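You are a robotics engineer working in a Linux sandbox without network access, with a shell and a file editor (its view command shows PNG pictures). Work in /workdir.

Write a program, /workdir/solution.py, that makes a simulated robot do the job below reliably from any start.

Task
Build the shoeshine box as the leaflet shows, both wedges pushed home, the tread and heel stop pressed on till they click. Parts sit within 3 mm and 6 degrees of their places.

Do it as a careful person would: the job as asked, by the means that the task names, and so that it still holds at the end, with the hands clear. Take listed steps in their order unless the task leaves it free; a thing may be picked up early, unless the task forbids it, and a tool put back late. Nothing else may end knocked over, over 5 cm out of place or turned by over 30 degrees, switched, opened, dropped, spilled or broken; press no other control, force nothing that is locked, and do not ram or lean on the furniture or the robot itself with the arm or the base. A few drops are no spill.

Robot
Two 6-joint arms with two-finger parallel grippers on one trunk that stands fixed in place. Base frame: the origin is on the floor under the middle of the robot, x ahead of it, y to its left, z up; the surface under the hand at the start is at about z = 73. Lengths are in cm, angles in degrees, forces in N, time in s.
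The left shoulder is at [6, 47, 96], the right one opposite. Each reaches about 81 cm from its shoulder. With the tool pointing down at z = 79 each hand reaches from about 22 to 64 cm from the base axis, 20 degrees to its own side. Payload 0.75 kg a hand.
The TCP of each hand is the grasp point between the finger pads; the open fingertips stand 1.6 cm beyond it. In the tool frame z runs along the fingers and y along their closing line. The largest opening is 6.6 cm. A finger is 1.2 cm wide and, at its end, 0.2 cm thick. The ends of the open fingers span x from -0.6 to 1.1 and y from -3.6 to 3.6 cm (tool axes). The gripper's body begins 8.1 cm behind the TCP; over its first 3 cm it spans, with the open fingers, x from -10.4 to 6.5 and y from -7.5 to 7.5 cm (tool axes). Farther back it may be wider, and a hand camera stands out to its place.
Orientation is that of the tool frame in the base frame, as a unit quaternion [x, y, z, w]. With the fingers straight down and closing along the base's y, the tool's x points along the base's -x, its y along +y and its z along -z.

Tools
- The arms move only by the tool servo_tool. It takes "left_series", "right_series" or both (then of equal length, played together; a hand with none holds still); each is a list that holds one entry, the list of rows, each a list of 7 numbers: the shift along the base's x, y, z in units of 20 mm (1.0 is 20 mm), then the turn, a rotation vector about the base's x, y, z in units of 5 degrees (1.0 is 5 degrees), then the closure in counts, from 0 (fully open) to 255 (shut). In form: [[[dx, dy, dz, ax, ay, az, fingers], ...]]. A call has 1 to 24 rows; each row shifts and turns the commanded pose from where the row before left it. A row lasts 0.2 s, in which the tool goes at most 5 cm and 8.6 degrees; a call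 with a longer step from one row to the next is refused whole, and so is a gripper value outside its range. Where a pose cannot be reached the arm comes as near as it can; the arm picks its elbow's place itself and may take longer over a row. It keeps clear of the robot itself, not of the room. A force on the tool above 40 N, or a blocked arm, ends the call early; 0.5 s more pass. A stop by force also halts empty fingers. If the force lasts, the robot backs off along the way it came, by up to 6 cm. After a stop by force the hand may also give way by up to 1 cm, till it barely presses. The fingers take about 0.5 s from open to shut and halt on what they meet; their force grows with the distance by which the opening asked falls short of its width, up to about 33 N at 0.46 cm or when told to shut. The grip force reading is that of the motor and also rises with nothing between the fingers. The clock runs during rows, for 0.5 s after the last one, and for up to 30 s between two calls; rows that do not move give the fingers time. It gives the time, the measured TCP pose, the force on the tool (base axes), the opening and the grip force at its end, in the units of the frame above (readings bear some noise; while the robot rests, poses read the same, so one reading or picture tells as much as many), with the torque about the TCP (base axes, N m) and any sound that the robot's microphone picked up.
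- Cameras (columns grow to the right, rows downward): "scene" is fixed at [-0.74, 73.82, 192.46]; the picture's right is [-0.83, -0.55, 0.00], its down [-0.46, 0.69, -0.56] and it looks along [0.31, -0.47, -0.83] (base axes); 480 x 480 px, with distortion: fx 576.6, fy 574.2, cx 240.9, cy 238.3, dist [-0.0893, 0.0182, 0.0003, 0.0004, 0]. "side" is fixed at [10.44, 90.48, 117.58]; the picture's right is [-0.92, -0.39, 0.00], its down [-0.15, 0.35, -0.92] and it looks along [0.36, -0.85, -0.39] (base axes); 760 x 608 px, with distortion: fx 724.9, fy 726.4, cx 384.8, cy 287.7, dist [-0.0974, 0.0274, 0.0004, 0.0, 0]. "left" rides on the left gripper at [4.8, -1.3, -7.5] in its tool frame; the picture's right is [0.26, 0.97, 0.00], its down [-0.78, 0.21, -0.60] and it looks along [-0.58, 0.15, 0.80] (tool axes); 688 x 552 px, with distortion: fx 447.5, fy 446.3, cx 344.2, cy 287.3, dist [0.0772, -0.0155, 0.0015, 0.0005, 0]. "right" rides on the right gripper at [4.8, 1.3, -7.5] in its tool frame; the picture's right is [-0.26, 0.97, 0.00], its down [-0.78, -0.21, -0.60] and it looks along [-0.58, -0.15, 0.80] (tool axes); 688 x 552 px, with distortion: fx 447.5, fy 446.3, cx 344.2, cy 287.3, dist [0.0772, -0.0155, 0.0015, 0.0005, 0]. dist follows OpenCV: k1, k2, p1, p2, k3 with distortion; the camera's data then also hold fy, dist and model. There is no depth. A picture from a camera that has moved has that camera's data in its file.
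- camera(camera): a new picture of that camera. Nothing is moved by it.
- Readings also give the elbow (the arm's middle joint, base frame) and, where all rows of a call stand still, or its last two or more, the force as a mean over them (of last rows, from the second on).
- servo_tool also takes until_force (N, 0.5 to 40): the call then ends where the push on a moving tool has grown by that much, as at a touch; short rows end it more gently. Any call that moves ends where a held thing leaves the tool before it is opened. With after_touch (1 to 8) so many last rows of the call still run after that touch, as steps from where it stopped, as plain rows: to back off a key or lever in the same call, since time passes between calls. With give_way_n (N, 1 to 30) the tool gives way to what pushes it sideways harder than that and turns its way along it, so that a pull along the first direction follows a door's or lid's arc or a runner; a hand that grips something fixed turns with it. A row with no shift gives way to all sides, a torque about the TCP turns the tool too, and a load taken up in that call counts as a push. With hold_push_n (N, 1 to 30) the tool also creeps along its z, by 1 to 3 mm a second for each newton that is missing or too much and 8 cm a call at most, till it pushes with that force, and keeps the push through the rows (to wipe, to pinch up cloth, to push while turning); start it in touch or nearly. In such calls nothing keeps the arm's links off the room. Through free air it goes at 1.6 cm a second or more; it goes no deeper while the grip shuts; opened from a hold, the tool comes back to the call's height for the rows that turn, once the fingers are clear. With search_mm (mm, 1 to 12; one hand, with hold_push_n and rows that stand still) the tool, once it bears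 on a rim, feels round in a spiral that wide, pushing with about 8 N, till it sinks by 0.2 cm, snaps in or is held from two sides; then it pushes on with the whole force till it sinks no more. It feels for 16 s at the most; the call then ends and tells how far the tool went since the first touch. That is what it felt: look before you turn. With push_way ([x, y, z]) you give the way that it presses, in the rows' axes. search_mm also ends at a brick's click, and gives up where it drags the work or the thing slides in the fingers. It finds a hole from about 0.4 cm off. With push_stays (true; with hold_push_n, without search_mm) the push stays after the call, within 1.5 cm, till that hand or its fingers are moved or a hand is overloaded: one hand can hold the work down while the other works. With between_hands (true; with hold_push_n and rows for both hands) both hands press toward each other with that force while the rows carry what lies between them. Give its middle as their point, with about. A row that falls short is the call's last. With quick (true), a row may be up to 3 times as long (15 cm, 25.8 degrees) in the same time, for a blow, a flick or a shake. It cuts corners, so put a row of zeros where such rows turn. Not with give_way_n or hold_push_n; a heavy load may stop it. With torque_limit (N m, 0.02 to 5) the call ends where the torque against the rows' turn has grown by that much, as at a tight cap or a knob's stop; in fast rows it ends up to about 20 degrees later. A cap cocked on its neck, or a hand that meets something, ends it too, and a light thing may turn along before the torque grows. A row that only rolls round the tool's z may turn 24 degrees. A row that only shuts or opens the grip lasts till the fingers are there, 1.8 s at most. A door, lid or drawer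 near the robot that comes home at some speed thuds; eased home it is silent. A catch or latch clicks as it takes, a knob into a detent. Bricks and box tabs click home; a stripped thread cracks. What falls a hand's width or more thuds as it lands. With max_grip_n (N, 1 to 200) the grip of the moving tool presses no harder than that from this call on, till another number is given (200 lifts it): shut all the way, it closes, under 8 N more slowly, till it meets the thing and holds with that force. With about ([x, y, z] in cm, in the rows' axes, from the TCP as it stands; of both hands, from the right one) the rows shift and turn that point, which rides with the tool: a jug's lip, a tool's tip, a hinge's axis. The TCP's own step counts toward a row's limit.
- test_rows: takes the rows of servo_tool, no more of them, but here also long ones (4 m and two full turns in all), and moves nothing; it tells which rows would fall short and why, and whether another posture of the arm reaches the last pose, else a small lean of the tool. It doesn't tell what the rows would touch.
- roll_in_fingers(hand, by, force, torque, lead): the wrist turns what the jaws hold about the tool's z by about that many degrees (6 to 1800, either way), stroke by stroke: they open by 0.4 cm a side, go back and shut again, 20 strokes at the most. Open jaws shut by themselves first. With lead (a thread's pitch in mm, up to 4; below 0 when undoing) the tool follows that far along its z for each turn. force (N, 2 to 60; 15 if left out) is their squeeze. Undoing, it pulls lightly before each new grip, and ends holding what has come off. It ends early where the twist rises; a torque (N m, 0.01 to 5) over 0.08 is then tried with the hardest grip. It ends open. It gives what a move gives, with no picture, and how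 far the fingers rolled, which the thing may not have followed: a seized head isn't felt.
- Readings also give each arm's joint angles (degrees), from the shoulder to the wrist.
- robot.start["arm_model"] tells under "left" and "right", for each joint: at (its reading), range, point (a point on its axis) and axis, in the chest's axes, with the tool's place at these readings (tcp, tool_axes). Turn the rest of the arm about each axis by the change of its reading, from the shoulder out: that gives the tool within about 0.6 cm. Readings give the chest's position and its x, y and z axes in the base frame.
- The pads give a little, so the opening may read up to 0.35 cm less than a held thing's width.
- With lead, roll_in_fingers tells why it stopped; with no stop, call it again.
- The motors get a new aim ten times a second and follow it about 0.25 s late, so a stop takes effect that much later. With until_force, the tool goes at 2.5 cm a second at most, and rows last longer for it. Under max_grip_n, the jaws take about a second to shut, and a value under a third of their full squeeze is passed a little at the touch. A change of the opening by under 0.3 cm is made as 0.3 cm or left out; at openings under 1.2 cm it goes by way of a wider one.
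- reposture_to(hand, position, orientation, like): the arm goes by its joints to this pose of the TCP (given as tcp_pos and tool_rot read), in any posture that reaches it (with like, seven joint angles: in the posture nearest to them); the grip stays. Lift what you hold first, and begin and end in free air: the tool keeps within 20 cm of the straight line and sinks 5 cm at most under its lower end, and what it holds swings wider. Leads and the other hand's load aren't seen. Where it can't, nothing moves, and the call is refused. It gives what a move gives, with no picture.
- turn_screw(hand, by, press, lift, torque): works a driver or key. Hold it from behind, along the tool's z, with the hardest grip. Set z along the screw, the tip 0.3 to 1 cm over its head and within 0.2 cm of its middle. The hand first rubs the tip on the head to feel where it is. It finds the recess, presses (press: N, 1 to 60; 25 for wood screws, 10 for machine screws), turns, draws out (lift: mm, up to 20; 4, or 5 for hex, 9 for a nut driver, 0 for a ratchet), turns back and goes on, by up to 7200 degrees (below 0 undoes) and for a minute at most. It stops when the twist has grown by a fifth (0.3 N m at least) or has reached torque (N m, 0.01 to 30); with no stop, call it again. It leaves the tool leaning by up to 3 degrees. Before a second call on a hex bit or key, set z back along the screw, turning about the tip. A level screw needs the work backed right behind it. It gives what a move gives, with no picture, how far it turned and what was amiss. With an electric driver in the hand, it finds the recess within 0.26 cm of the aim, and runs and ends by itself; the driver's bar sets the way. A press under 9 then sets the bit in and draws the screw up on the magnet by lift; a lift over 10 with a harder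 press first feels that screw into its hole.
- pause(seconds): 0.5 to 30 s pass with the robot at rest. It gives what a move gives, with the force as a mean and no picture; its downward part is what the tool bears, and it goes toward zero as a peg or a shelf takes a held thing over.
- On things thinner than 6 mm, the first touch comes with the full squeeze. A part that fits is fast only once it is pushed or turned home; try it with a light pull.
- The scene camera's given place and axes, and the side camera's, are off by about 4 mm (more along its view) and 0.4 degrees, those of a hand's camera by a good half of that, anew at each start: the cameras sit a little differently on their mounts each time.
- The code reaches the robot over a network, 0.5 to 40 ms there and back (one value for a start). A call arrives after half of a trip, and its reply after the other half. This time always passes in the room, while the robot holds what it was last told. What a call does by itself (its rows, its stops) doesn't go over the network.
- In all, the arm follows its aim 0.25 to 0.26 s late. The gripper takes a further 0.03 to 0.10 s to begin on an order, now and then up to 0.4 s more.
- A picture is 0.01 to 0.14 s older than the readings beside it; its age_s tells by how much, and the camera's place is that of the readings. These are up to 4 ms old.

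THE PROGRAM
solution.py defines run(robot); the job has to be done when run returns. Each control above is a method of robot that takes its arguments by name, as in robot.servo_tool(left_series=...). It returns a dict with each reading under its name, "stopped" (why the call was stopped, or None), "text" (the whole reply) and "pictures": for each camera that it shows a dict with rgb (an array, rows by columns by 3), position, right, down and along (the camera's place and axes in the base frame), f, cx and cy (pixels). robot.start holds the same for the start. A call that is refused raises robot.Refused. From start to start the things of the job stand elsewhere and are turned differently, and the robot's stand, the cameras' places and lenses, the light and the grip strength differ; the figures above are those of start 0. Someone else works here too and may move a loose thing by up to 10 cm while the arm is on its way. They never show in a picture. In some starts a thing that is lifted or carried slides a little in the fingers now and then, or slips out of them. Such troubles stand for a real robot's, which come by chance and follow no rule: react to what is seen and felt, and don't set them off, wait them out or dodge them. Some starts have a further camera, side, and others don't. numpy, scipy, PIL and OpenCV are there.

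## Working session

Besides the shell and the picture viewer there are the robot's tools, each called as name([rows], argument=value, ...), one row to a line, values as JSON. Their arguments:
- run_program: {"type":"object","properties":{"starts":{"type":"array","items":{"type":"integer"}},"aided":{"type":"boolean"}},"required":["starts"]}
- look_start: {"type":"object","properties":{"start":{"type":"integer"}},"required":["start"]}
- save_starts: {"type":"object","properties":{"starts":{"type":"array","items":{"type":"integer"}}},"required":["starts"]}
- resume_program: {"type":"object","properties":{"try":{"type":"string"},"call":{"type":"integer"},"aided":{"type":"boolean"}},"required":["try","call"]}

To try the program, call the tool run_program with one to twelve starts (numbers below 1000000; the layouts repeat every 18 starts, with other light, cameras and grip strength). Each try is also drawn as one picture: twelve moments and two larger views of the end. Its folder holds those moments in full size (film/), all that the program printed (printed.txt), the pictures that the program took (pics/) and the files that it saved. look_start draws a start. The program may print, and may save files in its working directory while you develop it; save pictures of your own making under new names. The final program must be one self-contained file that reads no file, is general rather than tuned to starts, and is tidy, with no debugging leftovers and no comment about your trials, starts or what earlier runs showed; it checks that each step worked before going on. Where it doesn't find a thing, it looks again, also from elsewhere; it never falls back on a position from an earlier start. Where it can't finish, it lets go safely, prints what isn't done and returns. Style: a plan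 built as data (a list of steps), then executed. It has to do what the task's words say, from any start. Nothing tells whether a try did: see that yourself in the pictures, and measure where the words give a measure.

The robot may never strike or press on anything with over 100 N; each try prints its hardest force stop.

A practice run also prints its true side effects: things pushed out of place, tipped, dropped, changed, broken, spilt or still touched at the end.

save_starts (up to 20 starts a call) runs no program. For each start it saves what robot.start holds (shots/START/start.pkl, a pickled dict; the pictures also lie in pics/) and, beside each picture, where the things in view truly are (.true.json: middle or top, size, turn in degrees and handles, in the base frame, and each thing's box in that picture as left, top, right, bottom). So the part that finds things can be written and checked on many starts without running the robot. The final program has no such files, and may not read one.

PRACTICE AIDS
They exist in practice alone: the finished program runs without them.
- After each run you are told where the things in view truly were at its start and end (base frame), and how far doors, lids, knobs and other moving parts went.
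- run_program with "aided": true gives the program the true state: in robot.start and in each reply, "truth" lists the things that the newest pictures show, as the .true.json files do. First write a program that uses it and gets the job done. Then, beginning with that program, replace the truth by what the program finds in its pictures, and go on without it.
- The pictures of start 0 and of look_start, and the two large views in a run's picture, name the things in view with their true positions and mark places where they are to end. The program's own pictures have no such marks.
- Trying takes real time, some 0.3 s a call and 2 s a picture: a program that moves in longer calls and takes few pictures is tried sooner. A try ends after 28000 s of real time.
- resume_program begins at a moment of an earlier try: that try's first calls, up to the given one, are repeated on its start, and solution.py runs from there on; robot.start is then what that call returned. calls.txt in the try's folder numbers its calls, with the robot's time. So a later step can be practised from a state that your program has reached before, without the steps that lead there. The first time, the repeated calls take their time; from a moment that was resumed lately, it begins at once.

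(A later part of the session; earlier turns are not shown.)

run_program(starts=[45,46,47,48,49,50,52,57,58], aided=true)

```text
start 45: the program ran to its end; ended at 2531 s after 1142 calls; force stops 0; side effects: none; picture: runs/025_start45/film.png
truly, at the start (base frame, cm): box floor middle [48.0, 9.0, 73.8], turned -103.0 degrees; red side board middle [30.5, 39.6, 77.3], turned -86.0 degrees; red side board middle [35.9, 40.0, 77.3], turned -86.0 degrees; divider middle [41.3, 40.3, 77.3], turned -86.0 degrees; divider middle [46.7, 40.7, 77.3], turned -86.0 degrees; end board middle [52.1, 41.0, 83.2], turned -86.0 degrees; end board middle [57.4, 41.4, 83.2], turned -86.0 degrees; bridge board middle [25.3, 6.0, 73.7], turned -88.0 degrees; red wedge middle [34.6, -26.1, 73.8], turned -106.0 degrees; pillar middle [35.4, -13.4, 75.8], turned 41.0 degrees; red wedge middle [34.8, -35.0, 73.8], turned 60.0 degrees; pillar middle [57.4, -10.0, 75.8], turned 42.0 degrees; footrest middle [27.5, -29.0, 73.6], turned -90.0 degrees; brass heel stop middle [54.7, -23.3, 75.1], turned 149.0 degrees; rubber tread middle [34.4, -5.1, 73.8], turned -1.0 degrees; fittings board middle [49.9, -27.3, 74.2], turned -81.0 degrees
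truly, at the end (base frame, cm): box floor middle [41.9, 4.0, 73.8], turned -86.0 degrees; red side board middle [35.7, 3.5, 78.2], turned 94.0 degrees; red side board middle [48.0, 4.4, 78.2], turned 94.0 degrees; divider middle [42.1, 0.2, 78.2], turned -176.0 degrees; divider middle [41.6, 7.7, 78.2], turned 4.0 degrees; end board middle [41.1, 15.4, 82.9], turned 4.0 degrees; end board middle [42.7, -7.5, 82.9], turned -176.0 degrees; bridge board middle [41.9, 4.0, 88.9], turned 94.0 degrees; red wedge middle [41.0, 15.8, 90.4], turned 95.0 degrees; pillar middle [41.6, 9.0, 91.3], turned 7.0 degrees; red wedge middle [42.7, -7.8, 90.4], turned -86.0 degrees; pillar middle [42.2, -1.0, 91.3], turned 90.0 degrees; footrest middle [41.9, 4.0, 93.6], turned 94.0 degrees; brass heel stop middle [42.4, -3.5, 94.5], turned -87.0 degrees; rubber tread middle [41.6, 9.0, 94.2], turned 94.0 degrees; timer knob middle [29.5, 63.0, 73.9], turned -40.0 degrees

start 46: the program ran to its end; ended at 2577 s after 1199 calls; force stops 0; side effects: none; picture: runs/025_start46/film.png
truly, at the start (base frame, cm): box floor middle [49.5, 2.0, 73.8], turned -90.0 degrees; red side board middle [36.1, 33.0, 77.3], turned -105.0 degrees; red side board middle [41.3, 31.6, 77.3], turned -105.0 degrees; divider middle [46.5, 30.2, 77.3], turned -105.0 degrees; divider middle [51.7, 28.8, 77.3], turned -105.0 degrees; end board middle [56.9, 27.5, 83.2], turned -105.0 degrees; end board middle [62.2, 26.1, 83.2], turned -105.0 degrees; bridge board middle [30.5, -2.2, 73.7], turned -85.0 degrees; red wedge middle [39.2, -18.7, 73.8], turned 96.0 degrees; pillar middle [61.8, -11.6, 75.8], turned 95.0 degrees; red wedge middle [54.7, -17.4, 73.8], turned 165.0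 degrees; pillar middle [58.1, -32.6, 76.1], turned -85.0 degrees; footrest middle [29.8, -30.5, 73.6], turned -95.0 degrees; brass heel stop middle [40.2, -23.0, 74.1], turned -72.0 degrees; rubber tread middle [30.6, -18.7, 74.8], turned 136.0 degrees; board stand middle [49.1, 29.5, 74.6], turned -105.0 degrees
truly, at the end (base frame, cm): box floor middle [44.7, 2.3, 73.8], turned -86.0 degrees; red side board middle [38.6, 1.9, 78.2], turned -85.0 degrees; red side board middle [50.9, 2.8, 78.2], turned -85.0 degrees; divider middle [44.5, 6.1, 78.2], turned 5.0 degrees; divider middle [45.1, -1.5, 78.2], turned 5.0 degrees; end board middle [43.9, 13.8, 82.9], turned 5.0 degrees; end board middle [45.7, -9.1, 82.9], turned -175.0 degrees; bridge board middle [44.8, 2.4, 88.9], turned -85.0 degrees; red wedge middle [43.9, 14.2, 90.4], turned 95.0 degrees; pillar middle [45.2, -2.6, 91.3], turned 66.0 degrees; red wedge middle [45.7, -9.4, 90.4], turned -85.0 degrees; pillar middle [44.5, 7.4, 91.3], turned -102.0 degrees; footrest middle [44.9, 2.4, 93.6], turned 94.0 degrees; brass heel stop middle [45.5, -5.2, 94.5], turned -86.0 degrees; rubber tread middle [44.5, 7.4, 94.2], turned 95.0 degrees; timer knob middle [34.5, 58.0, 73.9], turned -40.0 degrees

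start 47: the program ran to its end; ended at 2510 s after 1160 calls; force stops 0; side effects: none; picture: runs/025_start47/film.png
truly, at the start (base frame, cm): box floor middle [54.5, 4.1, 73.8], turned 7.0 degrees; red side board middle [34.6, 28.8, 77.3], turned -77.0 degrees; red side board middle [39.8, 30.0, 77.3], turned -77.0 degrees; divider middle [45.1, 31.2, 77.3], turned -77.0 degrees; divider middle [50.4, 32.4, 77.3], turned -77.0 degrees; end board middle [55.6, 33.6, 83.2], turned -77.0 degrees; end board middle [60.9, 34.8, 83.2], turned -77.0 degrees; bridge board middle [25.9, -3.6, 73.7], turned -84.0 degrees; red wedge middle [58.9, -15.1, 73.8], turned 50.0 degrees; pillar middle [41.2, -15.5, 75.8], turned -104.0 degrees; red wedge middle [35.2, -28.8, 73.8], turned -84.0 degrees; pillar middle [34.5, -9.3, 75.8], turned -83.0 degrees; footrest middle [26.1, -37.8, 73.6], turned -91.0 degrees; brass heel stop middle [24.3, -23.0, 73.7], turned 177.0 degrees; rubber tread middle [33.9, -18.7, 73.8], turned 15.0 degrees; board stand middle [47.7, 31.8, 74.6], turned -77.0 degrees
truly, at the end (base frame, cm): box floor middle [41.9, -0.5, 73.8], turned 86.0 degrees; red side board middle [35.7, 0.0, 78.2], turned 86.0 degrees; red side board middle [48.1, -0.8, 78.2], turned -94.0 degrees; divider middle [41.6, -4.2, 78.2], turned -4.0 degrees; divider middle [42.2, 3.3, 78.2], turned 176.0 degrees; end board middle [41.2, -11.9, 82.9], turned 176.0 degrees; end board middle [42.7, 11.0, 83.0], turned 176.0 degrees; bridge board middle [41.9, -0.4, 88.9], turned -94.0 degrees; red wedge middle [42.7, 11.4, 90.4], turned 85.0 degrees; pillar middle [42.2, 4.6, 91.3], turned 79.0 degrees; red wedge middle [41.2, -12.2, 90.4],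 turned -93.0 degrees; pillar middle [41.6, -5.4, 91.3], turned -91.0 degrees; footrest middle [42.0, -0.4, 93.6], turned 87.0 degrees; brass heel stop middle [41.5, -8.0, 94.5], turned -94.0 degrees; rubber tread middle [42.3, 4.6, 94.2], turned 86.0 degrees; timer knob middle [29.5, 53.0, 73.9], turned -40.0 degrees

start 48: the program ran to its end; ended at 616 s after 227 calls; force stops 0; side effects: none; picture: runs/025_start48/film.png
truly, at the start (base frame, cm): box floor middle [51.0, -3.9, 73.8], turned 85.0 degrees; red side board middle [33.1, 27.1, 77.3], turned -92.0 degrees; red side board middle [38.5, 26.9, 77.3], turned -92.0 degrees; divider middle [43.9, 26.7, 77.3], turned -92.0 degrees; divider middle [49.3, 26.5, 77.3], turned -92.0 degrees; end board middle [54.7, 26.3, 83.2], turned -92.0 degrees; end board middle [60.1, 26.0, 83.2], turned -92.0 degrees; bridge board middle [30.9, -5.8, 73.7], turned -82.0 degrees; red wedge middle [39.5, -23.8, 73.8], turned -113.0 degrees; pillar middle [48.0, -25.9, 75.8], turned 114.0 degrees; red wedge middle [50.8, -56.1, 73.8], turned 123.0 degrees; pillar middle [33.2, -26.7, 75.8], turned -10.0 degrees; footrest middle [28.8, -42.8, 73.6], turned 65.0 degrees; brass heel stop middle [42.5, -24.5, 73.7], turned -67.0 degrees; rubber tread middle [38.4, -37.3, 74.7], turned 103.0 degrees; board stand middle [46.6, 26.6, 74.6], turned -92.0 degrees
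truly, at the end (base frame, cm): box floor middle [42.0, -2.6, 73.8], turned 87.0 degrees; red side board middle [33.1, 27.1, 77.3], turned -92.0 degrees; red side board middle [38.5, 26.9, 77.3], turned -92.0 degrees; divider middle [43.9, 26.7, 77.3], turned -92.0 degrees; divider middle [49.3, 26.5, 77.3], turned -92.0 degrees; end board middle [22.5, 32.8, 82.4], turned 90.0 degrees; end board middle [60.1, 26.0, 83.2], turned -92.0 degrees; bridge board middle [26.3, 0.4, 73.7], turned -89.0 degrees; red wedge middle [39.5, -23.8, 73.8], turned -113.0 degrees; pillar middle [48.0, -25.9, 75.8], turned 114.0 degrees; red wedge middle [50.8, -56.1, 73.8], turned 123.0 degrees; pillar middle [33.2, -26.7, 75.8], turned -10.0 degrees; footrest middle [28.8, -42.8, 73.6], turned 65.0 degrees; brass heel stop middle [42.5, -24.5, 73.7], turned -67.0 degrees; rubber tread middle [38.4, -37.3, 74.7], turned 103.0 degrees; timer knob middle [29.5, 48.0, 73.9], turned -40.0 degrees

start 49: the program ran to its end; ended at 2708 s after 1269 calls; force stops 0; side effects: none; picture: runs/025_start49/film.png
truly, at the start (base frame, cm): box floor middle [60.9, 12.7, 73.8], turned 87.0 degrees; red side board middle [35.9, 41.9, 77.3], turned -95.0 degrees; red side board middle [41.2, 41.4, 77.3], turned -95.0 degrees; divider middle [46.6, 40.9, 77.3], turned -95.0 degrees; divider middle [52.0, 40.4, 77.3], turned -95.0 degrees; end board middle [57.4, 39.9, 83.2], turned -95.0 degrees; end board middle [62.7, 39.4, 83.2], turned -95.0 degrees; bridge board middle [42.8, 4.9, 73.7], turned -82.0 degrees; red wedge middle [35.4, -15.1, 73.8], turned -172.0 degrees; pillar middle [55.7, -39.3, 75.8], turned 11.0 degrees; red wedge middle [49.4, -40.9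, 73.8], turned 105.0 degrees; pillar middle [51.8, -6.9, 75.8], turned 115.0 degrees; footrest middle [39.8, -28.7, 73.6], turned 115.0 degrees; brass heel stop middle [41.3, -21.0, 74.1], turned 18.0 degrees; rubber tread middle [40.6, 6.3, 74.7], turned 136.0 degrees; fittings board middle [56.5, -26.0, 74.2], turned -90.0 degrees
truly, at the end (base frame, cm): box floor middle [47.1, 2.8, 73.8], turned 90.0 degrees; red side board middle [40.9, 2.7, 78.2], turned 90.0 degrees; red side board middle [53.3, 2.8, 78.2], turned 90.0 degrees; divider middle [47.1, 6.6, 78.2], turned 0.0 degrees; divider middle [47.1, -1.0, 78.2], turned -180.0 degrees; end board middle [47.2, -8.7, 82.9], turned 0.0 degrees; end board middle [47.1, 14.3, 83.0], turned -180.0 degrees; bridge board middle [47.1, 2.8, 88.9], turned -90.0 degrees; red wedge middle [47.1, 14.6, 90.4], turned 91.0 degrees; pillar middle [47.2, -2.2, 91.3], turned -29.0 degrees; red wedge middle [47.2, -9.0, 90.4], turned -89.0 degrees; pillar middle [47.1, 7.8, 91.3], turned 125.0 degrees; footrest middle [47.1, 2.8, 93.6], turned 90.0 degrees; brass heel stop middle [47.2, -4.8, 94.5], turned 90.0 degrees; rubber tread middle [47.1, 7.8, 94.2], turned 91.0 degrees; timer knob middle [39.5, 63.0, 73.9], turned -40.0 degrees

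start 50: the program ran to its end; ended at 2823 s after 1294 calls; force stops 0; side effects: none; picture: runs/025_start50/film.png
truly, at the start (base frame, cm): box floor middle [47.6, 15.0, 73.8], turned 180.0 degrees; red side board middle [20.8, 40.6, 77.3], turned -95.0 degrees; red side board middle [26.2, 40.1, 77.3], turned -95.0 degrees; divider middle [31.6, 39.6, 77.3], turned -95.0 degrees; divider middle [37.0, 39.1, 77.3], turned -95.0 degrees; end board middle [42.4, 38.6, 83.2], turned -95.0 degrees; end board middle [47.7, 38.1, 83.2], turned -95.0 degrees; bridge board middle [23.6, 3.5, 73.7], turned -93.0 degrees; red wedge middle [44.9, -0.8, 73.8], turned -95.0 degrees; pillar middle [32.0, -13.7, 75.8], turned -154.0 degrees; red wedge middle [29.6, -36.6, 73.8], turned -151.0 degrees; pillar middle [29.5, -23.3, 75.8], turned -95.0 degrees; footrest middle [20.6, -26.5, 73.6], turned -97.0 degrees; brass heel stop middle [49.6, -19.9, 75.1], turned 85.0 degrees; rubber tread middle [35.8, -5.5, 73.8], turned -92.0 degrees; board stand middle [34.3, 39.4, 74.6], turned -95.0 degrees
truly, at the end (base frame, cm): box floor middle [39.8, 3.7, 73.8], turned -90.0 degrees; red side board middle [33.6, 3.7, 78.2], turned 90.0 degrees; red side board middle [46.0, 3.8, 78.2], turned 90.0 degrees; divider middle [39.8, 7.5, 78.2], turned -180.0 degrees; divider middle [39.8, -0.1, 78.2], turned -180.0 degrees; end board middle [39.8, -7.8, 83.0], turned 0.0 degrees; end board middle [39.8, 15.2, 83.0], turned -180.0 degrees; bridge board middle [39.8, 3.8, 88.9], turned -90.0 degrees; red wedge middle [39.7, 15.6, 90.4], turned 90.0 degrees; pillar middle [39.8, 8.8, 91.3], turned -99.0 degrees; red wedge middle [39.8, -8.0, 90.4],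 turned -90.0 degrees; pillar middle [39.8, -1.2, 91.3], turned 24.0 degrees; footrest middle [39.9, 3.8, 93.6], turned 90.0 degrees; brass heel stop middle [39.9, -3.8, 94.5], turned -90.0 degrees; rubber tread middle [39.8, 8.8, 94.2], turned -90.0 degrees; blue shoe nozzle middle [46.5, 60.3, 78.9], turned -90.0 degrees

start 52: the program ran to its end; ended at 2764 s after 1272 calls; force stops 0; side effects: none; picture: runs/025_start52/film.png
truly, at the start (base frame, cm): box floor middle [42.7, -7.0, 73.8], turned -86.0 degrees; red side board middle [33.3, 30.4, 77.3], turned -101.0 degrees; red side board middle [38.6, 29.4, 77.3], turned -101.0 degrees; divider middle [43.9, 28.4, 77.3], turned -101.0 degrees; divider middle [49.2, 27.3, 77.3], turned -101.0 degrees; end board middle [54.5, 26.3, 83.2], turned -101.0 degrees; end board middle [59.8, 25.3, 83.2], turned -101.0 degrees; bridge board middle [28.6, -7.9, 73.7], turned -93.0 degrees; red wedge middle [22.7, -18.5, 73.8], turned 96.0 degrees; pillar middle [57.7, -4.9, 75.8], turned -9.0 degrees; red wedge middle [31.9, -45.0, 73.8], turned 84.0 degrees; pillar middle [53.5, -40.3, 76.1], turned -88.0 degrees; footrest middle [26.3, -36.4, 73.6], turned -94.0 degrees; brass heel stop middle [48.9, -14.7, 75.4], turned 39.0 degrees; rubber tread middle [31.8, -41.3, 74.2], turned -25.0 degrees; board stand middle [46.5, 27.9, 74.6], turned -101.0 degrees
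truly, at the end (base frame, cm): box floor middle [42.3, 0.2, 73.8], turned -91.0 degrees; red side board middle [36.1, 0.3, 78.2], turned 89.0 degrees; red side board middle [48.5, 0.2, 78.2], turned 89.0 degrees; divider middle [42.4, 4.0, 78.2], turned -1.0 degrees; divider middle [42.3, -3.6, 78.2], turned -1.0 degrees; end board middle [42.4, 11.7, 82.9], turned 179.0 degrees; end board middle [42.2, -11.3, 82.9], turned 179.0 degrees; bridge board middle [42.3, 0.3, 88.9], turned -90.0 degrees; red wedge middle [42.4, 12.1, 90.4], turned 89.0 degrees; pillar middle [42.4, -4.7, 91.3], turned 17.0 degrees; red wedge middle [42.2, -11.6, 90.4], turned -90.0 degrees; pillar middle [42.4, 5.3, 91.3], turned 15.0 degrees; footrest middle [42.4, 0.4, 93.6], turned 90.0 degrees; brass heel stop middle [42.4, -7.2, 94.5], turned -89.0 degrees; rubber tread middle [42.3, 5.4, 94.2], turned -90.0 degrees; timer knob middle [29.5, 53.0, 73.9], turned -40.0 degrees

start 57: the program ran to its end; ended at 3338 s after 1558 calls; force stops 0; side effects: none; picture: runs/025_start57/film.png
truly, at the start (base frame, cm): box floor middle [56.7, -2.0, 73.8], turned -91.0 degrees; red side board middle [42.9, 28.6, 77.3], turned -100.0 degrees; red side board middle [48.2, 27.7, 77.3], turned -100.0 degrees; divider middle [53.6, 26.7, 77.3], turned -100.0 degrees; divider middle [58.9, 25.8, 77.3], turned -100.0 degrees; end board middle [64.2, 24.8, 83.2], turned -100.0 degrees; end board middle [69.5, 23.9, 83.2], turned -100.0 degrees; bridge board middle [34.8, -6.7, 73.7], turned -91.0 degrees; red wedge middle [51.2, -23.2, 73.8], turned 119.0 degrees; pillar middle [44.3, -29.1, 75.8], turned 22.0 degrees; red wedge middle [43.9, -36.9, 73.8], turned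 -42.0 degrees; pillar middle [33.4, -32.4, 75.8], turned -18.0 degrees; footrest middle [36.0, -52.3, 73.6], turned -89.0 degrees; brass heel stop middle [39.3, -35.9, 73.7], turned 2.0 degrees; rubber tread middle [53.4, -14.9, 75.5], turned -7.0 degrees; fittings board middle [56.5, -41.0, 74.2], turned -90.0 degrees
truly, at the end (base frame, cm): box floor middle [46.7, -0.2, 73.8], turned -90.0 degrees; red side board middle [40.5, -0.2, 78.2], turned 90.0 degrees; red side board middle [52.9, -0.2, 78.2], turned -90.0 degrees; divider middle [46.6, -4.0, 78.2], turned 0.0 degrees; divider middle [46.7, 3.6, 78.2], turned 0.0 degrees; end board middle [46.8, 11.3, 82.9], turned 180.0 degrees; end board middle [46.6, -11.7, 82.9], turned 180.0 degrees; bridge board middle [46.8, -0.2, 88.9], turned -90.0 degrees; red wedge middle [46.8, 11.7, 90.4], turned 90.0 degrees; pillar middle [46.8, 4.9, 91.3], turned 136.0 degrees; red wedge middle [46.6, -12.1, 90.4], turned -90.0 degrees; pillar middle [46.7, -5.1, 91.3], turned 103.0 degrees; footrest middle [46.8, -0.1, 93.6], turned 90.0 degrees; brass heel stop middle [46.7, -7.7, 94.5], turned -90.0 degrees; rubber tread middle [46.8, 4.9, 94.2], turned 90.0 degrees; timer knob middle [39.5, 48.0, 73.9], turned -40.0 degrees

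start 58: the program ran to its end; ended at 2841 s after 1304 calls; force stops 0; side effects: none; picture: runs/025_start58/film.png
truly, at the start (base frame, cm): box floor middle [49.9, 4.1, 73.8], turned -84.0 degrees; red side board middle [25.6, 39.5, 77.3], turned -86.0 degrees; red side board middle [31.0, 39.9, 77.3], turned -86.0 degrees; divider middle [36.4, 40.2, 77.3], turned -86.0 degrees; divider middle [41.8, 40.5, 77.3], turned -86.0 degrees; end board middle [47.2, 40.9, 83.2], turned -86.0 degrees; end board middle [52.6, 41.2, 83.2], turned -86.0 degrees; bridge board middle [26.4, 4.1, 73.7], turned -89.0 degrees; red wedge middle [35.1, 8.6, 73.8], turned 42.0 degrees; pillar middle [56.6, -14.6, 75.8], turned -64.0 degrees; red wedge middle [44.9, -41.2, 73.8], turned 54.0 degrees; pillar middle [33.2, -38.6, 75.8], turned -66.0 degrees; footrest middle [24.7, -26.3, 73.6], turned -93.0 degrees; brass heel stop middle [44.4, -15.7, 75.1], turned 73.0 degrees; rubber tread middle [44.7, -1.0, 75.5], turned -154.0 degrees; fittings board middle [42.0, -23.9, 74.2], turned -84.0 degrees
truly, at the end (base frame, cm): box floor middle [42.3, 3.1, 73.8], turned -85.0 degrees; red side board middle [36.2, 2.5, 78.2], turned 95.0 degrees; red side board middle [48.5, 3.7, 78.2], turned 95.0 degrees; divider middle [42.7, -0.7, 78.2], turned -175.0 degrees; divider middle [42.0, 6.9, 78.2], turned -175.0 degrees; end board middle [41.3, 14.5, 83.0], turned -175.0 degrees; end board middle [43.4, -8.4, 82.9], turned -175.0 degrees; bridge board middle [42.4, 3.1, 88.9], turned 95.0 degrees; red wedge middle [41.3, 14.9, 90.4], turned 95.0 degrees; pillar middle [41.9, 8.1, 91.3], turned -80.0 degrees; red wedge middle [43.4, -8.7, 90.4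], turned -85.0 degrees; pillar middle [42.9, -1.8, 91.3], turned -155.0 degrees; footrest middle [42.4, 3.1, 93.6], turned 95.0 degrees; brass heel stop middle [43.1, -4.4, 94.5], turned -85.0 degrees; rubber tread middle [42.0, 8.1, 94.2], turned 95.0 degrees; board stand middle [39.1, 40.4, 74.6], turned -86.0 degrees
```

```bash
cd /workdir; bash dev/sum.sh 025 | cut -c1-200; python dev/pecks.py 025; bash dev/cut.sh 025_start48 120 230 "" 200 | grep -v "   hint\|fit " | head -120
```

```text
## 025_start45
1138 ==== checkpoint end clock 2516.0 cpu 275
rss 572 NOT DONE []
## 025_start46
1195 ==== checkpoint end clock 2561.0 cpu 278
rss 480 NOT DONE []
## 025_start47
1157 ==== checkpoint end clock 2498.1 cpu 326
rss 519 NOT DONE []
## 025_start48
137: put in the end board no. 1: the left arm finds no way
167: put in the end board no. 1: the left arm finds no way
193: put in the end board no. 1: the left arm finds no way
219: put in the end board no. 1: the left arm finds no way
 220 ==== checkpoint end clock 601.9 cpu 248
rss 326 NOT DONE ['put in the end board no. 1', 'put in the end board no. 2', 'put in the side board no. 1', '
## 025_start49
1265 ==== checkpoint end clock 2690.8 cpu 306
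rss 491 NOT DONE []
## 025_start50
1290 ==== checkpoint end clock 2807.0 cpu 357
rss 525 NOT DONE []
## 025_start52
1269 ==== checkpoint end clock 2751.6 cpu 329
rss 532 NOT DONE []
## 025_start57
507: put in the divider no. 1: something is in the way of the left hand
1319: put in the heel stop: something is in the way of the right hand
1554 ==== checkpoint end clock 3324.4 cpu 419
rss 522 NOT DONE []
## 025_start58
139: lay the floor ready: the wedge is not where it was
1301 ==== checkpoint end clock 2828.8 cpu 378
rss 524 NOT DONE []
put in the end board 1 1 1 1 1 1 1 1 1 1 1 1 1 1 1 1
put in the side board 1 1 1 2 1 1 4 1 1 1 2 1 2 1 1 1
put in the divider 1 1 2 1 1 2 2 1 3 4 1 4 1 2 1 4
put in the bridge 1 1 1 1 1 2 8 2
put in the wedge 1 1 1 1 2 1 1 2 1 1 2 1 2 1 1 2
put in the pillar 1 1 1 1 1 1 1 1 1 1 1 1 1 1 1 1
put in the footrest 1 2 1 1 1 1 1 1
put in the tread 1 1 1 1 1 1 1 1
put in the heel stop 1 1 1 1 1 1 6 2
 120 hint floor 0.88 [0.23 0.01 -0.07]
 120 site 12.32 [41.85 -3.13] 87.04 from [41.85 -3.13] 87.04 to 87.04 False
 120 ==== checkpoint put in the end board no. 1 clock 314.0 cpu 146
 128 hint end board 0.81 [-0.07 0.03 -0.01]
 128 grasp left end board 6.82 3.0 [0.87 -0.04 -0.5 ] [-0.04 -0.86 -0.5 ] [51.73 54.83 50.84 56.67 42.89 98.79]
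 136 at grasp [0. -0.08 0.05 -0.35 0.11 0.08]
 137 closed 2.92 3.0 [0.01 -0.06 0.06 -0.23 0.05 -0.12]
put in the end board no. 1: the left arm finds no way
 (SlantedInsertion if kind is END else Insertion)(shop, arm, seat).run()
 140 ==== checkpoint put in the end board no. 1 clock 357.7 cpu 148
 167 hint floor 0.78 [0.03 0.01 -0. ]
 167 stock [('floor', 0.78, 431)]
 167 hint bridge 0.89 [-0.03 0.01 0.01]
 167 hint fittings board 0.86 [-0.01 -0. -0. ]
 167 hint footrest 0.81 [-0. 0. 0.01]
 167 hint tread 0.85 [-0.02 -0.01 0.01]
 167 hint wedge 0.89 [-0. 0. -0.]
 167 hint wedge 0.81 [-0.01 -0. -0.01]
 167 hint pillar 0.73 [-0. -0.01 0.01]
 167 found pillar [0.8 0.73] [47.77 -26.45 75.84] [-0. 0.01 1. ]
 167 hint pillar 0.66 [0. 0.01 0.01]
 167 found pillar [0.73 0.61] [32.94 -27.16 75.8 ] [-0.01 -0.01 1. ]
 167 hint heel stop 0.75 [0.01 0. 0.02]
 167 found heel stop [0.82 0.73] [42.28 -24.99 73.75] [-0. 1. 0.02]
 167 ==== checkpoint put in the end board no. 1 clock 416.0 cpu 187
put in the end board no. 1: the left arm finds no way
 (SlantedInsertion if kind is END else Insertion)(shop, arm, seat).run()
 168 ==== checkpoint put in the end board no. 1 clock 446.9 cpu 187
 193 hint floor 0.78 [-0.01 -0.01 0.01]
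 193 stock [('floor', 0.78, 458)]
 193 hint bridge 0.89 [0. -0. 0.]
 193 hint fittings board 0.85 [0.01 0.01 -0.01]
 193 hint footrest 0.85 [0.02 0.01 0.01]
 193 hint tread 0.85 [0.02 0.01 0.02]
 193 hint wedge 0.89 [0. -0.01 0.01]
 193 hint wedge 0.81 [0. 0.01 0.03]
 193 hint pillar 0.67 [-0. 0. 0.01]
 193 found pillar [0.74 0.7 ] [47.77 -26.44 75.85] [-0. 0. 1.]
 193 hint pillar 0.66 [0.01 0.01 0.04]
 193 found pillar [0.73 0.66] [32.95 -27.15 75.84] [-0.01 -0.01 1. ]
 193 hint heel stop 0.75 [-0.01 -0. -0. ]
 193 found heel stop [0.82 0.73] [42.28 -24.99 73.75] [0. 1. 0.03]
 193 ==== checkpoint put in the end board no. 1 clock 495.4 cpu 215
put in the end board no. 1: the left arm finds no way
 (SlantedInsertion if kind is END else Insertion)(shop, arm, seat).run()
 194 ==== checkpoint put in the end board no. 1 clock 522.6 cpu 215
 219 hint floor 0.79 [-0. -0.01 0.01]
 219 stock [('floor', 0.79, 435)]
 219 hint bridge 0.89 [-0.02 -0.02 0.02]
 219 hint fittings board 0.85 [-0.02 -0. 0.01]
 219 hint footrest 0.82 [-0.02 -0. -0.02]
 219 hint tread 0.84 [-0.01 0. -0.02]
 219 hint wedge 0.9 [-0. 0. 0.]
 219 hint wedge 0.83 [-0.01 0. -0.02]
 219 hint pillar 0.69 [-0.02 -0.01 0. ]
 219 found pillar [0.76 0.73] [47.75 -26.45 75.85] [-0. 0. 1.]
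 219 hint pillar 0.64 [-0.01 -0.01 -0. ]
 219 found pillar [0.71 0.66] [32.94 -27.16 75.84] [-0.01 -0.01 1. ]
 219 hint heel stop 0.74 [-0.02 -0.01 0.02]
 219 found heel stop [0.81 0.74] [42.26 -25. 73.77] [0.01 1. 0.03]
 219 ==== checkpoint put in the end board no. 1 clock 571.0 cpu 248
put in the end board no. 1: the left arm finds no way
 (SlantedInsertion if kind is END else Insertion)(shop, arm, seat).run()
 220 ==== checkpoint end clock 601.9 cpu 248
rss 326 NOT DONE ['put in the end board no. 1', 'put in the end board no. 2', 'put in the side board no. 1', 'put in the side board no. 2', 'put in the divider no. 1', 'put in the divider no. 2', 'put
```

```bash
cd /workdir && cat > /tmp/t3.py <<'E'
exec(open('/workdir/dev/lab.py').read())
for c in (140,168,194):
    shop=ck('025_start48',c); arm=shop.arms[0]; shop.rig.other
    I=SlantedInsertion(shop,arm,SEATS[END][0]); print(c,arm.q,I.wall,[I.cost(w) for w in (1,-1)],len(shop.scene.shunned))
    for w in (1,-1):
        I.wall=w
        for far in (3.2,1.6,1.0,0):
            t=I.hover(far); q=arm.solve(t); print('  ',w,far,q,strain(q),shop.scene.room(arm,q[None],3,shop.scene.but(arm.held),specks(carry(arm.grasp,END.skin))),ball_gap(bulk(arm,q),bulk(shop.arms[1],shop.arms[1].q)))
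    print(arm.solve(I.goal@inverse(arm.grasp)))
E
python /tmp/t3.py
```

```text
140 [  35.15   14.86  113.46 -102.19   28.34  -66.97] 1 [np.float64(inf), np.float64(inf)] 1
   1 3.2 [58.21   nan   nan   nan   nan   nan] inf [nan] nan
   1 1.6 [57.92   nan   nan   nan   nan   nan] inf [nan] nan
   1 1.0 [57.81   nan   nan   nan   nan   nan] inf [nan] nan
   1 0 [57.62   nan   nan   nan   nan   nan] inf [nan] nan
   -1 3.2 [ 45.15  46.38  77.03 100.28  52.09  52.9 ] 0.13853123274101828 [1.88] 38.948021667340775
   -1 1.6 [ 45.6   48.72  75.69 101.42  52.01  51.51] 0.2985747894799019 [0.43] 39.044599497323894
   -1 1.0 [ 45.77  49.62  75.14 101.82  51.97  51.03] 0.39198301817461767 [0.15] 39.07707220038621
   -1 0 [ 46.06  51.14  74.15 102.46  51.91  50.28] 0.5902815337623197 [-0.5] 39.14811451290132
[51.75 54.83 50.72 56.48 42.94 99.03]
168 [ -4.98 -25.22 109.73  -0.26  90.55   0.28] 1 [np.float64(inf), np.float64(inf)] 2
   1 3.2 [58.17   nan   nan   nan   nan   nan] inf [nan] nan
   1 1.6 [57.88   nan   nan   nan   nan   nan] inf [nan] nan
   1 1.0 [57.77   nan   nan   nan   nan   nan] inf [nan] nan
   1 0 [57.59   nan   nan   nan   nan   nan] inf [nan] nan
   -1 3.2 [ 45.11  46.39  77.01 100.29  52.08  52.89] 0.13926678975495166 [1.87] 39.005223199594646
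   -1 1.6 [ 45.57  48.74  75.67 101.43  52.    51.51] 0.30025775773140717 [0.42] 39.10575711572148
   -1 1.0 [ 45.74  49.64  75.12 101.83  51.96  51.03] 0.39404000570635234 [0.14] 39.13843500458893
   -1 0 [ 46.02  51.16  74.13 102.47  51.9   50.28] 0.5929860617928029 [-0.5] 39.20979654770859
[51.72 54.85 50.69 56.47 42.94 99.04]
194 [ -4.98 -25.22 109.73  -0.26  90.55   0.28] 1 [np.float64(inf), np.float64(inf)] 3
   1 3.2 [58.18   nan   nan   nan   nan   nan] inf [nan] nan
   1 1.6 [57.89   nan   nan   nan   nan   nan] inf [nan] nan
   1 1.0 [57.78   nan   nan   nan   nan   nan] inf [nan] nan
   1 0 [57.6  nan  nan  nan  nan  nan] inf [nan] nan
   -1 3.2 [ 45.12  46.39  77.   100.28  52.08  52.92] 0.13879014419890381 [1.86] 38.91930367069563
   -1 1.6 [ 45.58  48.74  75.66 101.41  52.    51.53] 0.29958915746738285 [0.41] 39.01749048460187
   -1 1.0 [ 45.75  49.64  75.1  101.81  51.96  51.05] 0.39328862050017366 [0.14] 39.04932739782744
   -1 0 [ 46.03  51.15  74.12 102.45  51.9   50.3 ] 0.5920841822702748 [-0.5] 39.11932233297185
[51.73 54.85 50.67 56.45 42.95 99.06]/tmp/_all.py:1183: RuntimeWarning: invalid value encountered in cast
  cells = np.round(points - self.CORNER).astype(int).clip(0, np.subtract(self.SIZE, 1))
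```

```bash
cd /workdir && bash dev/cut.sh 025_start57 470 560 "   hint" 170 | head -50; bash dev/cut.sh 025_start57 1290 1400 "   hint" 170 | head -50;  grep -n -A12 "in the way of" runs/025_start57/out.txt | grep -A1 "line\|File" | head -30
```

```text
 478 fit 4 | side board 4 875 0.75 [0. -0.03 0.01 0.04 0.07 0.19] | side board 1 405 0.76 [0.01 0.05 -0.04 0.43 -0.08 -0.04]
 478 fit 4 | side board 1 433 0.78 [0. -0. -0.02 0.04 0.06 0.01]
 478 MISFIT side board [-0.01 -0.13 -0. -0.01 -0.04 -0.02] [-0.04 -0.05 -0.23] 0.76
 478 ==== checkpoint put in the divider no. 1 clock 1098.0 cpu 179
 488 hint divider 0.88 [-0.03 0.05 0.01]
 488 grasp left divider 6.36 0.9 [-0.09 -0.49 -0.87] [0.5 0. -0.87] [60.69 61.41 41.82 -28.5 64.09 73.93]
 490 fit 1 | divider 1 76 0.87 [0.01 -0. -0.01 -0.02 -0.12 0.12]
 495 at grasp [-0.1 0.08 -0.04 0. 0.04 0. ]
 496 closed 0.8 0.9 [-0.07 0.07 -0.03 -0.03 -0.13 -0.04]
 507 fit 3 | side board 5 932 0.66 [-0.02 -0.06 0.03 0.02 0.05 0.06] | divider 1 236 0.77 [0.02 0.03 -0.02 0.32 -0. -0.15]
 507 fit 3 | side board 1 169 0.75 [-0.06 -0.04 -0.01 0.07 0.1 -0. ] | side board 1 249 0.77 [0.02 0.04 0.02 0.07 0.12 0.01] | divider 1 231 0.79 [-0.02 0.01 -0. -0.01 0.
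 507 seen 9.53 [0.02 0.12 0.02 0.02 0.28 -0.02]
put in the divider no. 1: something is in the way of the left hand
 (SlantedInsertion if kind is END else Insertion)(shop, arm, seat).run()
 513 ==== checkpoint put in the divider no. 1 clock 1179.5 cpu 183
 541 hint side board 0.75 [0.05 0.06 -0.01]
 541 stock [('side board', 0.78, 238), ('side board', 0.78, 304), ('end board', 0.84, 166), ('end board', 0.79, 267), ('floor', 0.76, 415)]
 541 hint fittings board 0.94 [-0.02 0.01 0.04]
 541 hint footrest 0.84 [0.01 0.02 0.02]
 541 hint tread 0.91 [-0.05 -0.04 0.07]
 541 hint wedge 0.07 [0.07 0.22 -0. ]
 541 scan wedge 0.07 [0.07 0.22 -0. ]
 541 scan wedge 0.27 [-0.31 2.28 0.4 ]
 541 found wedge [0.34 0.91] [43.31 -33.2 73.81] [-0. -0. 1.]
 541 hint wedge 0.89 [-0.02 -0. 0.04]
 541 hint pillar 0.65 [-0. 0.01 0.01]
 541 found pillar [0.72 0.65] [33.56 -32.4 75.86] [-0.01 0. 1. ]
 541 hint pillar 0.66 [-0.02 -0. 0.06]
 541 found pillar [0.73 0.7 ] [44.45 -29.09 75.9 ] [-0.01 0. 1. ]
 541 hint heel stop 0.74 [0.01 0.01 0.02]
 541 found heel stop [0.81 0.74] [39.49 -35.87 73.74] [0. 1. -0.01]
 541 ==== checkpoint put in the divider no. 1 clock 1239.9 cpu 223
 550 fit 3 | side board 5 787 0.76 [-0.04 0. 0. -0.04 0.03 0.06] | divider 1 304 0.84 [0. -0.05 0.08 -0.07 -0.02 -0.21]
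 550 fit 3 | side board 1 167 0.83 [-0. -0.06 0.02 -0.11 -0.04 -0.06] | side board 1 234 0.81 [-0.02 0.01 -0.01 0.02 0.05 0.07] | divider 1 303 0.85 [-0.01 0.02 0.01 0.13
 550 seen 9.14 [0.22 -0.01 0.04 0.23 0.24 -0.04]
1292 mouth 1.2 [-0.03 0.04 -0. -0.03 0.04 0. ]
1293 pecked 0.28 [0.02 0.01 0. 0.02 -0.01 -0. ] [4.3, 2.8, 0.3]
1294 pushed 0.17 [0.1 -0.05 0.01 0.1 -0.03 -0.01] [-9.8, -9.0, -3.7]
1295 pushed 0.2 [0.18 -0.03 0.03 0.18 -0.01 -0.03] [5.8, 4.2, 3.1]
1296 pushed 0.19 [0.21 -0.04 0.03 0.21 -0.02 -0.03] [-6.3, -5.1, 0.2]
1306 fit 4 | side board 13 1879 0.65 [-0.04 0.01 0.02 0.02 0.04 0.04] | tread 1 340 0.73 [-0.02 -0.31 -0.07 -1.23 0.37 0.25]
1306 fit 4 | tread 1 340 0.73 [-0. -0.02 -0. -0.01 0.08 0.01]
1306 MISFIT tread [-0.02 -0.08 0.1 -0.02 -0.07 0.12] [0.27 0.15 -0.1 ] 0.73
1306 ==== checkpoint put in the heel stop clock 2772.3 cpu 342
1316 hint heel stop 0.64 [-0.07 0.03 -0.09]
1316 found heel stop [0.71 0.64] [39.42 -35.85 73.64] [-0. 1. -0.04]
1316 grasp right heel stop 12.48 4.0 [0.53 0.02 -0.85] [-0.01 0.87 -0.5 ] [26.98 27.65 89.71 69.97 54.82 -99.83]
1319 fit 1 | heel stop 1 89 0.79 [0.03 -0.05 -0.01 -0.17 0.63 0.08]
put in the heel stop: something is in the way of the right hand
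1323 ==== checkpoint put in the heel stop clock 2822.7 cpu 351
1376 hint side board 0.74 [0.04 -0.01 0.03]
1376 stock [('side board', 0.83, 452), ('side board', 0.81, 361), ('divider', 0.89, 346), ('divider', 0.92, 376), ('end board', 0.83, 337), ('end board', 0.81, 352), ('fl
1376 hint fittings board 0.94 [0.03 0. 0. ]
1376 hint heel stop 0.73 [0.03 0.04 0.05]
1376 found heel stop [0.8 0.75] [39.47 -35.86 73.68] [0.01 1. -0.03]
1376 ==== checkpoint put in the heel stop clock 2928.7 cpu 371
1384 hint heel stop 0.56 [-0.03 0.09 -0.04]
1384 scan heel stop 0.56 [-0.03 0.09 -0.04]
1384 scan heel stop 0.56 [-0.03 0.09 -0.04]
1384 found heel stop [0.63 0.57] [39.45 -35.77 73.64] [0.02 1. -0.05]
1384 direct 36.91 stop 6.69 [40.23 -28.08 73.64]
1384 grasp right heel stop 1.88 4.0 [0.05 -0.02 -1. ] [0. 0. -1.] [29.93 31.24 110.67 -1. 38.13 109.77]
1386 fit 1 | heel stop 1 91 0.73 [-0.01 -0.07 -0.04 -0.06 -0.6 1.22]
1393 at grasp [0.17 -0.03 0.01 0.02 -0.14 -0.22]
1394 closed 3.91 4.0 [0.17 -0.03 0.02 -0.1 -0.14 -0.22]
1398 fit 1 | heel stop 1 70 0.77 [0.06 -0.04 -0.07 -0.53 -1.05 0.45]
159-  File "solution.py", line 2677, in mount
160-    (SlantedInsertion if kind is END else Insertion)(shop, arm, seat).run()
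--
162-  File "solution.py", line 2606, in run
163-    self.enter()
--
165-  File "solution.py", line 2566, in enter
166-    self.rig.settle(arm, self.hover(joint.clear), self.tip, (0.15, 0.15, 0.3))
--
168-  File "solution.py", line 1340, in settle
169:    raise Trouble(f"something is in the way of the {arm.side} hand")
--
458-  File "solution.py", line 2017, in pick_up
459-    shop.take(transfer.arm, part, transfer.grasp)
--
461-  File "solution.py", line 1943, in take
462-    self.reach_for(arm, thing, grasp)
--
464-  File "solution.py", line 1928, in reach_for
465-    rig.settle(arm, backed(goal, 2.8), within=(0.12, 0.12, 0.3))
--
467-  File "solution.py", line 1340, in settle
468:    raise Trouble(f"something is in the way of the {arm.side} hand")
```

```bash
cd /workdir && bash dev/cut.sh 025_start58 60 200 "fit " 170 | head -60; grep -c CAUGHT runs/025_*/out.txt; grep -h "SLID\|CAUGHT\|heard thud" runs/025_*/out.txt | cut -c1-150
```

```text
 65 hint floor 0.7 [0.04 0.09 0.05]
 65 site 7.37 [41. 3.] 91.0 from [49.34 4.08] -84.57 to -89.0 False
 71 hint bridge 0.86 [-0.05 0.03 0.03]
 71 rake bridge left [1. 0.01 -0. ] [1.5 0.02 -0. ]
 75 raked [-0.56 -0.31 0.18 -0.06 0. -0.54] [-1.0, -0.8, -0.2]
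 86 hint bridge 0.96 [-0.19 -0.29 -0.02]
 86 site 7.37 [41. 3.] 91.0 from [49.34 4.08] -84.57 to -89.0 False
 86 move aside tread [44.15 -1.07 75.44]
 96 hint tread 0.68 [0.01 0.07 -0.02]
 96 found tread [0.75 0.66] [44.16 -1. 75.42] [0. 0. 1.]
 96 direct inf stop 5.98 [36.86 -19.95 75.41]
 96 grasp right tread 0.88 4.4 [0.35 0.17 -0.92] [-0.37 0.09 -0.92] [34.17 39.63 91.59 14.82 63.63 34.9 ]
 105 at grasp [0.03 -0.07 0.05 -0.18 -0.04 -0.02]
 106 closed 3.42 4.4 [0.13 -0.11 0.09 -0.19 -0.28 -0.39]
 126 hint tread 0.78 [0.03 -0.09 -0.1 ]
 126 found tread [0.85 0.79] [36.89 -20.04 75.27] [0.01 0. 1. ]
 126 site 5.87 [41. 3.] 91.0 from [49.34 4.08] -84.57 to -89.0 False
 126 move aside wedge [34.57 8.56 73.85]
 137 hint wedge 0.95 [-0.04 0.01 -0.01]
 137 direct inf stop 6.39 [41.3 25.14 73. ]
 137 grasp left wedge 2.91 1.0 [0. -0. -1.] [0. 0. -1.] [29.87 32.15 109.01 -0.53 37.34 -43.02]
lay the floor ready: the wedge is not where it was
 139 ==== checkpoint lay the floor ready clock 375.2 cpu 140
 191 hint bridge 0.96 [0.01 -0. -0.03]
 191 hint floor 0.88 [-0.05 -0.08 -0.04]
 191 hint side board 0.93 [-0.01 0.01 0.01]
 191 hint side board 0.9 [0. 0.01 0. ]
 191 hint fittings board 0.84 [-0.01 -0.01 0.05]
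 191 hint end board 0.86 [-0.01 0.01 -0. ]
 191 hint end board 0.89 [-0.02 0. 0. ]
 191 hint footrest 0.85 [-0.02 0.01 0. ]
 191 hint divider 0.9 [-0.01 0.01 -0.04]
 191 hint divider 0.91 [0. -0.01 -0.02]
 191 hint tread 0.95 [-0. -0.03 0.03]
 191 hint wedge 0.06 [0.13 -0.11 -0. ]
 191 scan wedge 0.06 [0.13 -0.11 -0. ]
 191 scan wedge 0.06 [0.13 -0.11 -0. ]
 191 found wedge [0.13 0.92] [37.44 0.11 73.84] [-0. -0. 1.]
 191 hint wedge 0.84 [-0. -0. -0.01]
 191 hint pillar 0.77 [-0. 0. -0.01]
 191 found pillar [0.84 0.73] [32.47 -38.71 75.77] [0. 0. 1.]
 191 hint pillar 0.7 [-0.01 -0.01 -0.01]
 191 found pillar [0.77 0.7 ] [55.96 -14.78 75.8 ] [0. 0. 1.]
 191 hint heel stop 0.71 [0. -0.01 0.02]
 191 found heel stop [0.78 0.72] [43.8 -15.88 75.16] [0.01 1. -0.02]
 191 ==== checkpoint lay the floor ready clock 478.1 cpu 189
 199 hint floor 0.81 [-0.02 0.02 -0.02]
 199 site 5.87 [41. 3.] 91.0 from [49.28 4.01] -84.62 to -89.0 False
 199 move aside wedge [37.44 0.11 73.84]
runs/025_start45/out.txt:0
runs/025_start46/out.txt:1
runs/025_start47/out.txt:0
runs/025_start48/out.txt:0
runs/025_start49/out.txt:0
runs/025_start50/out.txt:0
runs/025_start52/out.txt:0
runs/025_start57/out.txt:0
runs/025_start58/out.txt:0
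 947   SLID footrest 0.35 0.68 [-0.04 -0.03  0.02 -4.6   0.17  0.74]
 947   CAUGHT [0.23 1.08]
 922   SLID pillar 0.47 0.63 [ 0.03  0.   -0.    0.68  0.83 -0.88]
 450   SLID side board 0.58 0.83 [ 0.01 -0.26 -0.    0.01  0.   -0.05]
1433   SLID heel stop 0.44 0.74 [ 0.02 -0.05 -0.04  7.74  0.38  1.06]
```

```bash
cd /workdir && cat > /tmp/t3.py <<'E'
exec(open('/workdir/dev/lab.py').read())
L=logof('025_start57')
for a,b,h in ((499,514,'left'),(1317,1324,'right')):
    for i in range(a,b):
        n,kw,r=L[i]
        if n=='servo_tool' and h+'_series' in kw:
            rows=np.array(kw[h+'_series'][0]); print(i,len(rows),'cmd',rows[:,:3].sum(0)*2,rows[:,3:6].sum(0)*5,'pos',r[h+'_tcp_pos'],r[h+'_joint angles'],r[h+'_wrist_force'],r['stopped'],[k for k in r if 'reach' in k or 'short' in k], r['text'][:0])
E
python /tmp/t3.py;  bash dev/cut.sh 025_start46 935 975 "   hint" 190
```

```text
499 24 cmd [ -4.52 -21.35  32.5 ] [-20.76 -11.21  42.2 ] pos [50.28, 7.22, 115.2] [38.3, 19.9, 0.0, 57.8, 13.2, 56.3, -17.5] [3.1, -1.8, -4.9] None [] 
500 23 cmd [ -5.28 -11.82 -26.4 ] [11.11 21.4  52.81] pos [44.28, -4.21, 90.58] [60.8, 55.8, 0.0, 34.2, -25.9, 74.8, 67.5] [-12.3, 22.1, -3.1] None [] 
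508 4 cmd [-0.04 -0.09  0.04] [-0.31 -0.16  0.47] pos [44.39, -4.2, 89.91] [60.7, 57.1, 0.0, 33.0, -25.9, 75.4, 67.9] [5.5, -8.8, 0.2] None [] 
509 4 cmd [-0.01  0.07 -0.01] [ 0.18 -0.14  0.11] pos [44.27, -4.03, 89.44] [60.7, 56.7, 0.0, 34.5, -25.9, 74.8, 68.3] [8.5, -14.8, -2.1] None [] 
510 4 cmd [ 0.04 -0.    0.2 ] [ 0.04 -0.25  0.08] pos [44.31, -3.9, 89.41] [60.7, 56.7, 0.0, 34.7, -26.2, 74.9, 68.2] [-1.6, 3.9, -6.3] None [] 
511 4 cmd [ 0.02 -0.06  0.22] [-0.18 -0.2   0.07] pos [44.51, -4.21, 90.79] [60.7, 56.6, 0.0, 32.3, -26.2, 75.9, 67.8] [7.0, -12.8, 2.3] None [] 
512 4 cmd [ 0.09 -0.14  0.5 ] [-0.83  0.28 -0.35] pos [44.4, -4.26, 90.58] [60.7, 56.6, 0.0, 32.6, -25.8, 75.7, 67.4] [9.0, -15.9, -1.1] None [] 
513 5 cmd [-0.1  -0.07 -0.89] [-0.03  0.46 -0.37] pos [44.26, -4.42, 89.95] [60.7, 56.6, 0.0, 33.7, -25.3, 74.6, 67.3] [-6.9, 12.2, -5.2] None [] 
1317 24 cmd [-1.55 -8.59  1.97] [-52.48 -17.59 101.63] pos [38.04, -52.39, 80.23] [9.9, 17.7, 0.0, 131.5, -53.1, 42.9, -33.7] [9.0, 2.0, -7.2] None [] 
1318 18 cmd [-0.7  17.03 -1.59] [-10.83   3.8   87.86] pos [37.39, -35.4, 78.86] [28.7, 13.8, 0.0, 146.1, -125.8, 17.6, -26.5] [-1.0, -0.7, -0.8] None [] 
1320 2 cmd [0. 0. 0.] [0. 0. 0.] pos [37.5, -35.43, 78.9] [28.4, 13.8, 0.0, 146.1, -127.3, 17.6, -25.2] [0.0, 0.7, -2.6] None [] 
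1321 5 cmd [ 0.56  0.01 -1.64] [-0.07  0.61  0.14] pos [37.62, -35.68, 77.07] [27.5, 18.1, 0.0, 145.1, -133.8, 18.5, -19.3] [-1.8, 1.1, -2.7] None [] 
1322 5 cmd [-0.33 -0.06  0.02] [0.03 0.47 0.09] pos [37.6, -35.66, 77.15] [27.5, 17.8, 0.0, 145.1, -133.1, 18.0, -20.1] [3.3, 3.1, -9.6] None [] 
1323 4 cmd [ 1.17  0.42 -0.4 ] [ 0.36 -1.36 -0.14] pos [38.47, -35.25, 77.11] [27.5, 19.0, 0.0, 144.0, -136.2, 19.3, -16.5] [-5.5, -1.6, 6.4] None [] 
 944 fit 8 | side board 12 4909 0.69 [0.01 0. -0.02 -0.03 0.02 -0.01] | footrest 1 754 0.77 [-0. 0. -0. -0.06 -0.1 0.05]
 944 fit 8 | pillar 1 388 0.45 [0.03 -0.02 -0. 0.04 0.1 0.02] | pillar 1 413 0.45 [0.01 -0.02 0. -0.02 0.21 -0.01] | footrest 1 756 0.78 [-0. 0.01 0. -0. -0.01 0.01]
 944 seen 1.49 [0.05 0.06 -0.01 0.05 0.05 0.01]
 944 mouth 1.49 [0.05 0.06 -0.01 0.05 0.05 0.01]
 945 pecked 0.66 [0.12 0.02 0.01 0.12 0.03 -0.01] [4.1, 3.3, -1.9]
 947 fit 2 | side board 12 951 0.72 [-0.01 0.01 0. -0.06 -0.01 0.01] | footrest 1 164 0.35 [-0.03 -0.06 -0. -0.4 -0.24 0.01]
 947 fit 2 | pillar 1 43 0.35 [-0. 0.02 0.01 -0.01 0. -0. ] | pillar 1 50 0.46 [0. -0.01 -0. -0.02 -0.01 0. ] | footrest 1 164 0.34 [-0. -0. -0. 0.02 -0.02 -0.02]
 947 SLID footrest 0.35 0.68 [-0.04 -0.03 0.02 -4.6 0.17 0.74]
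 947 fit 2 | side board 12 955 0.72 [0. -0. 0. -0.04 -0. -0. ] | footrest 1 157 0.66 [-0.02 -0.01 -0.01 0.05 -0.13 0.02]
 947 fit 2 | pillar 1 37 0.37 [0. 0.01 0.01 -0. 0.01 -0. ] | pillar 1 66 0.50 [-0. -0. -0.01 -0.04 0.02 0. ] | footrest 1 162 0.66 [-0. 0. -0. -0.02 -0.02 -0.01]
 947 seen 0.65 [0. 0.17 -0.43 0.04 0.05 0.43]
 947 CAUGHT [0.23 1.08]
 960 fit 4 | side board 12 2146 0.71 [0.02 -0. -0.02 -0.06 0.02 -0.02] | footrest 1 357 0.74 [0.07 0.02 -0.01 0.01 -0.21 -0.63]
 960 fit 4 | pillar 1 202 0.45 [0. -0. 0.01 -0.01 0.05 0.01] | pillar 1 188 0.48 [0.01 0.02 0. 0. 0.09 -0. ] | footrest 1 357 0.75 [0. 0. 0. -0.03 -0.01 -0.05]
 960 seen 1.51 [-0.02 -0.08 -0.01 -0.02 0.03 0.01]
 965 mouth 1.76 [0.04 -0.03 0.03 0.04 -0.06 -0.03]
 966 pecked 0.44 [-0.07 -0.04 -0.01 -0.07 0. 0.01] [-6.6, -4.9, -5.4]
 968 fit 2 | side board 12 909 0.71 [-0. 0.02 -0.01 0.04 -0.04 -0.03] | footrest 1 162 0.67 [-0. -0.02 -0.02 -0.17 -0.01 0.01]
 968 fit 2 | pillar 1 57 0.35 [0.01 -0.01 0. -0. 0.01 0.01] | pillar 1 60 0.41 [0. 0. -0. -0.05 -0.01 -0.01] | footrest 1 162 0.67 [0. 0. -0. 0.01 0. -0.01]
 968 seen 0.42 [-0.09 -0.04 -0.03 -0.09 -0.02 0.03]
 969 pushed 0.01 [0. -0.03 0.01 0. -0. -0.01] [-10.4, -8.4, -2.9]
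```

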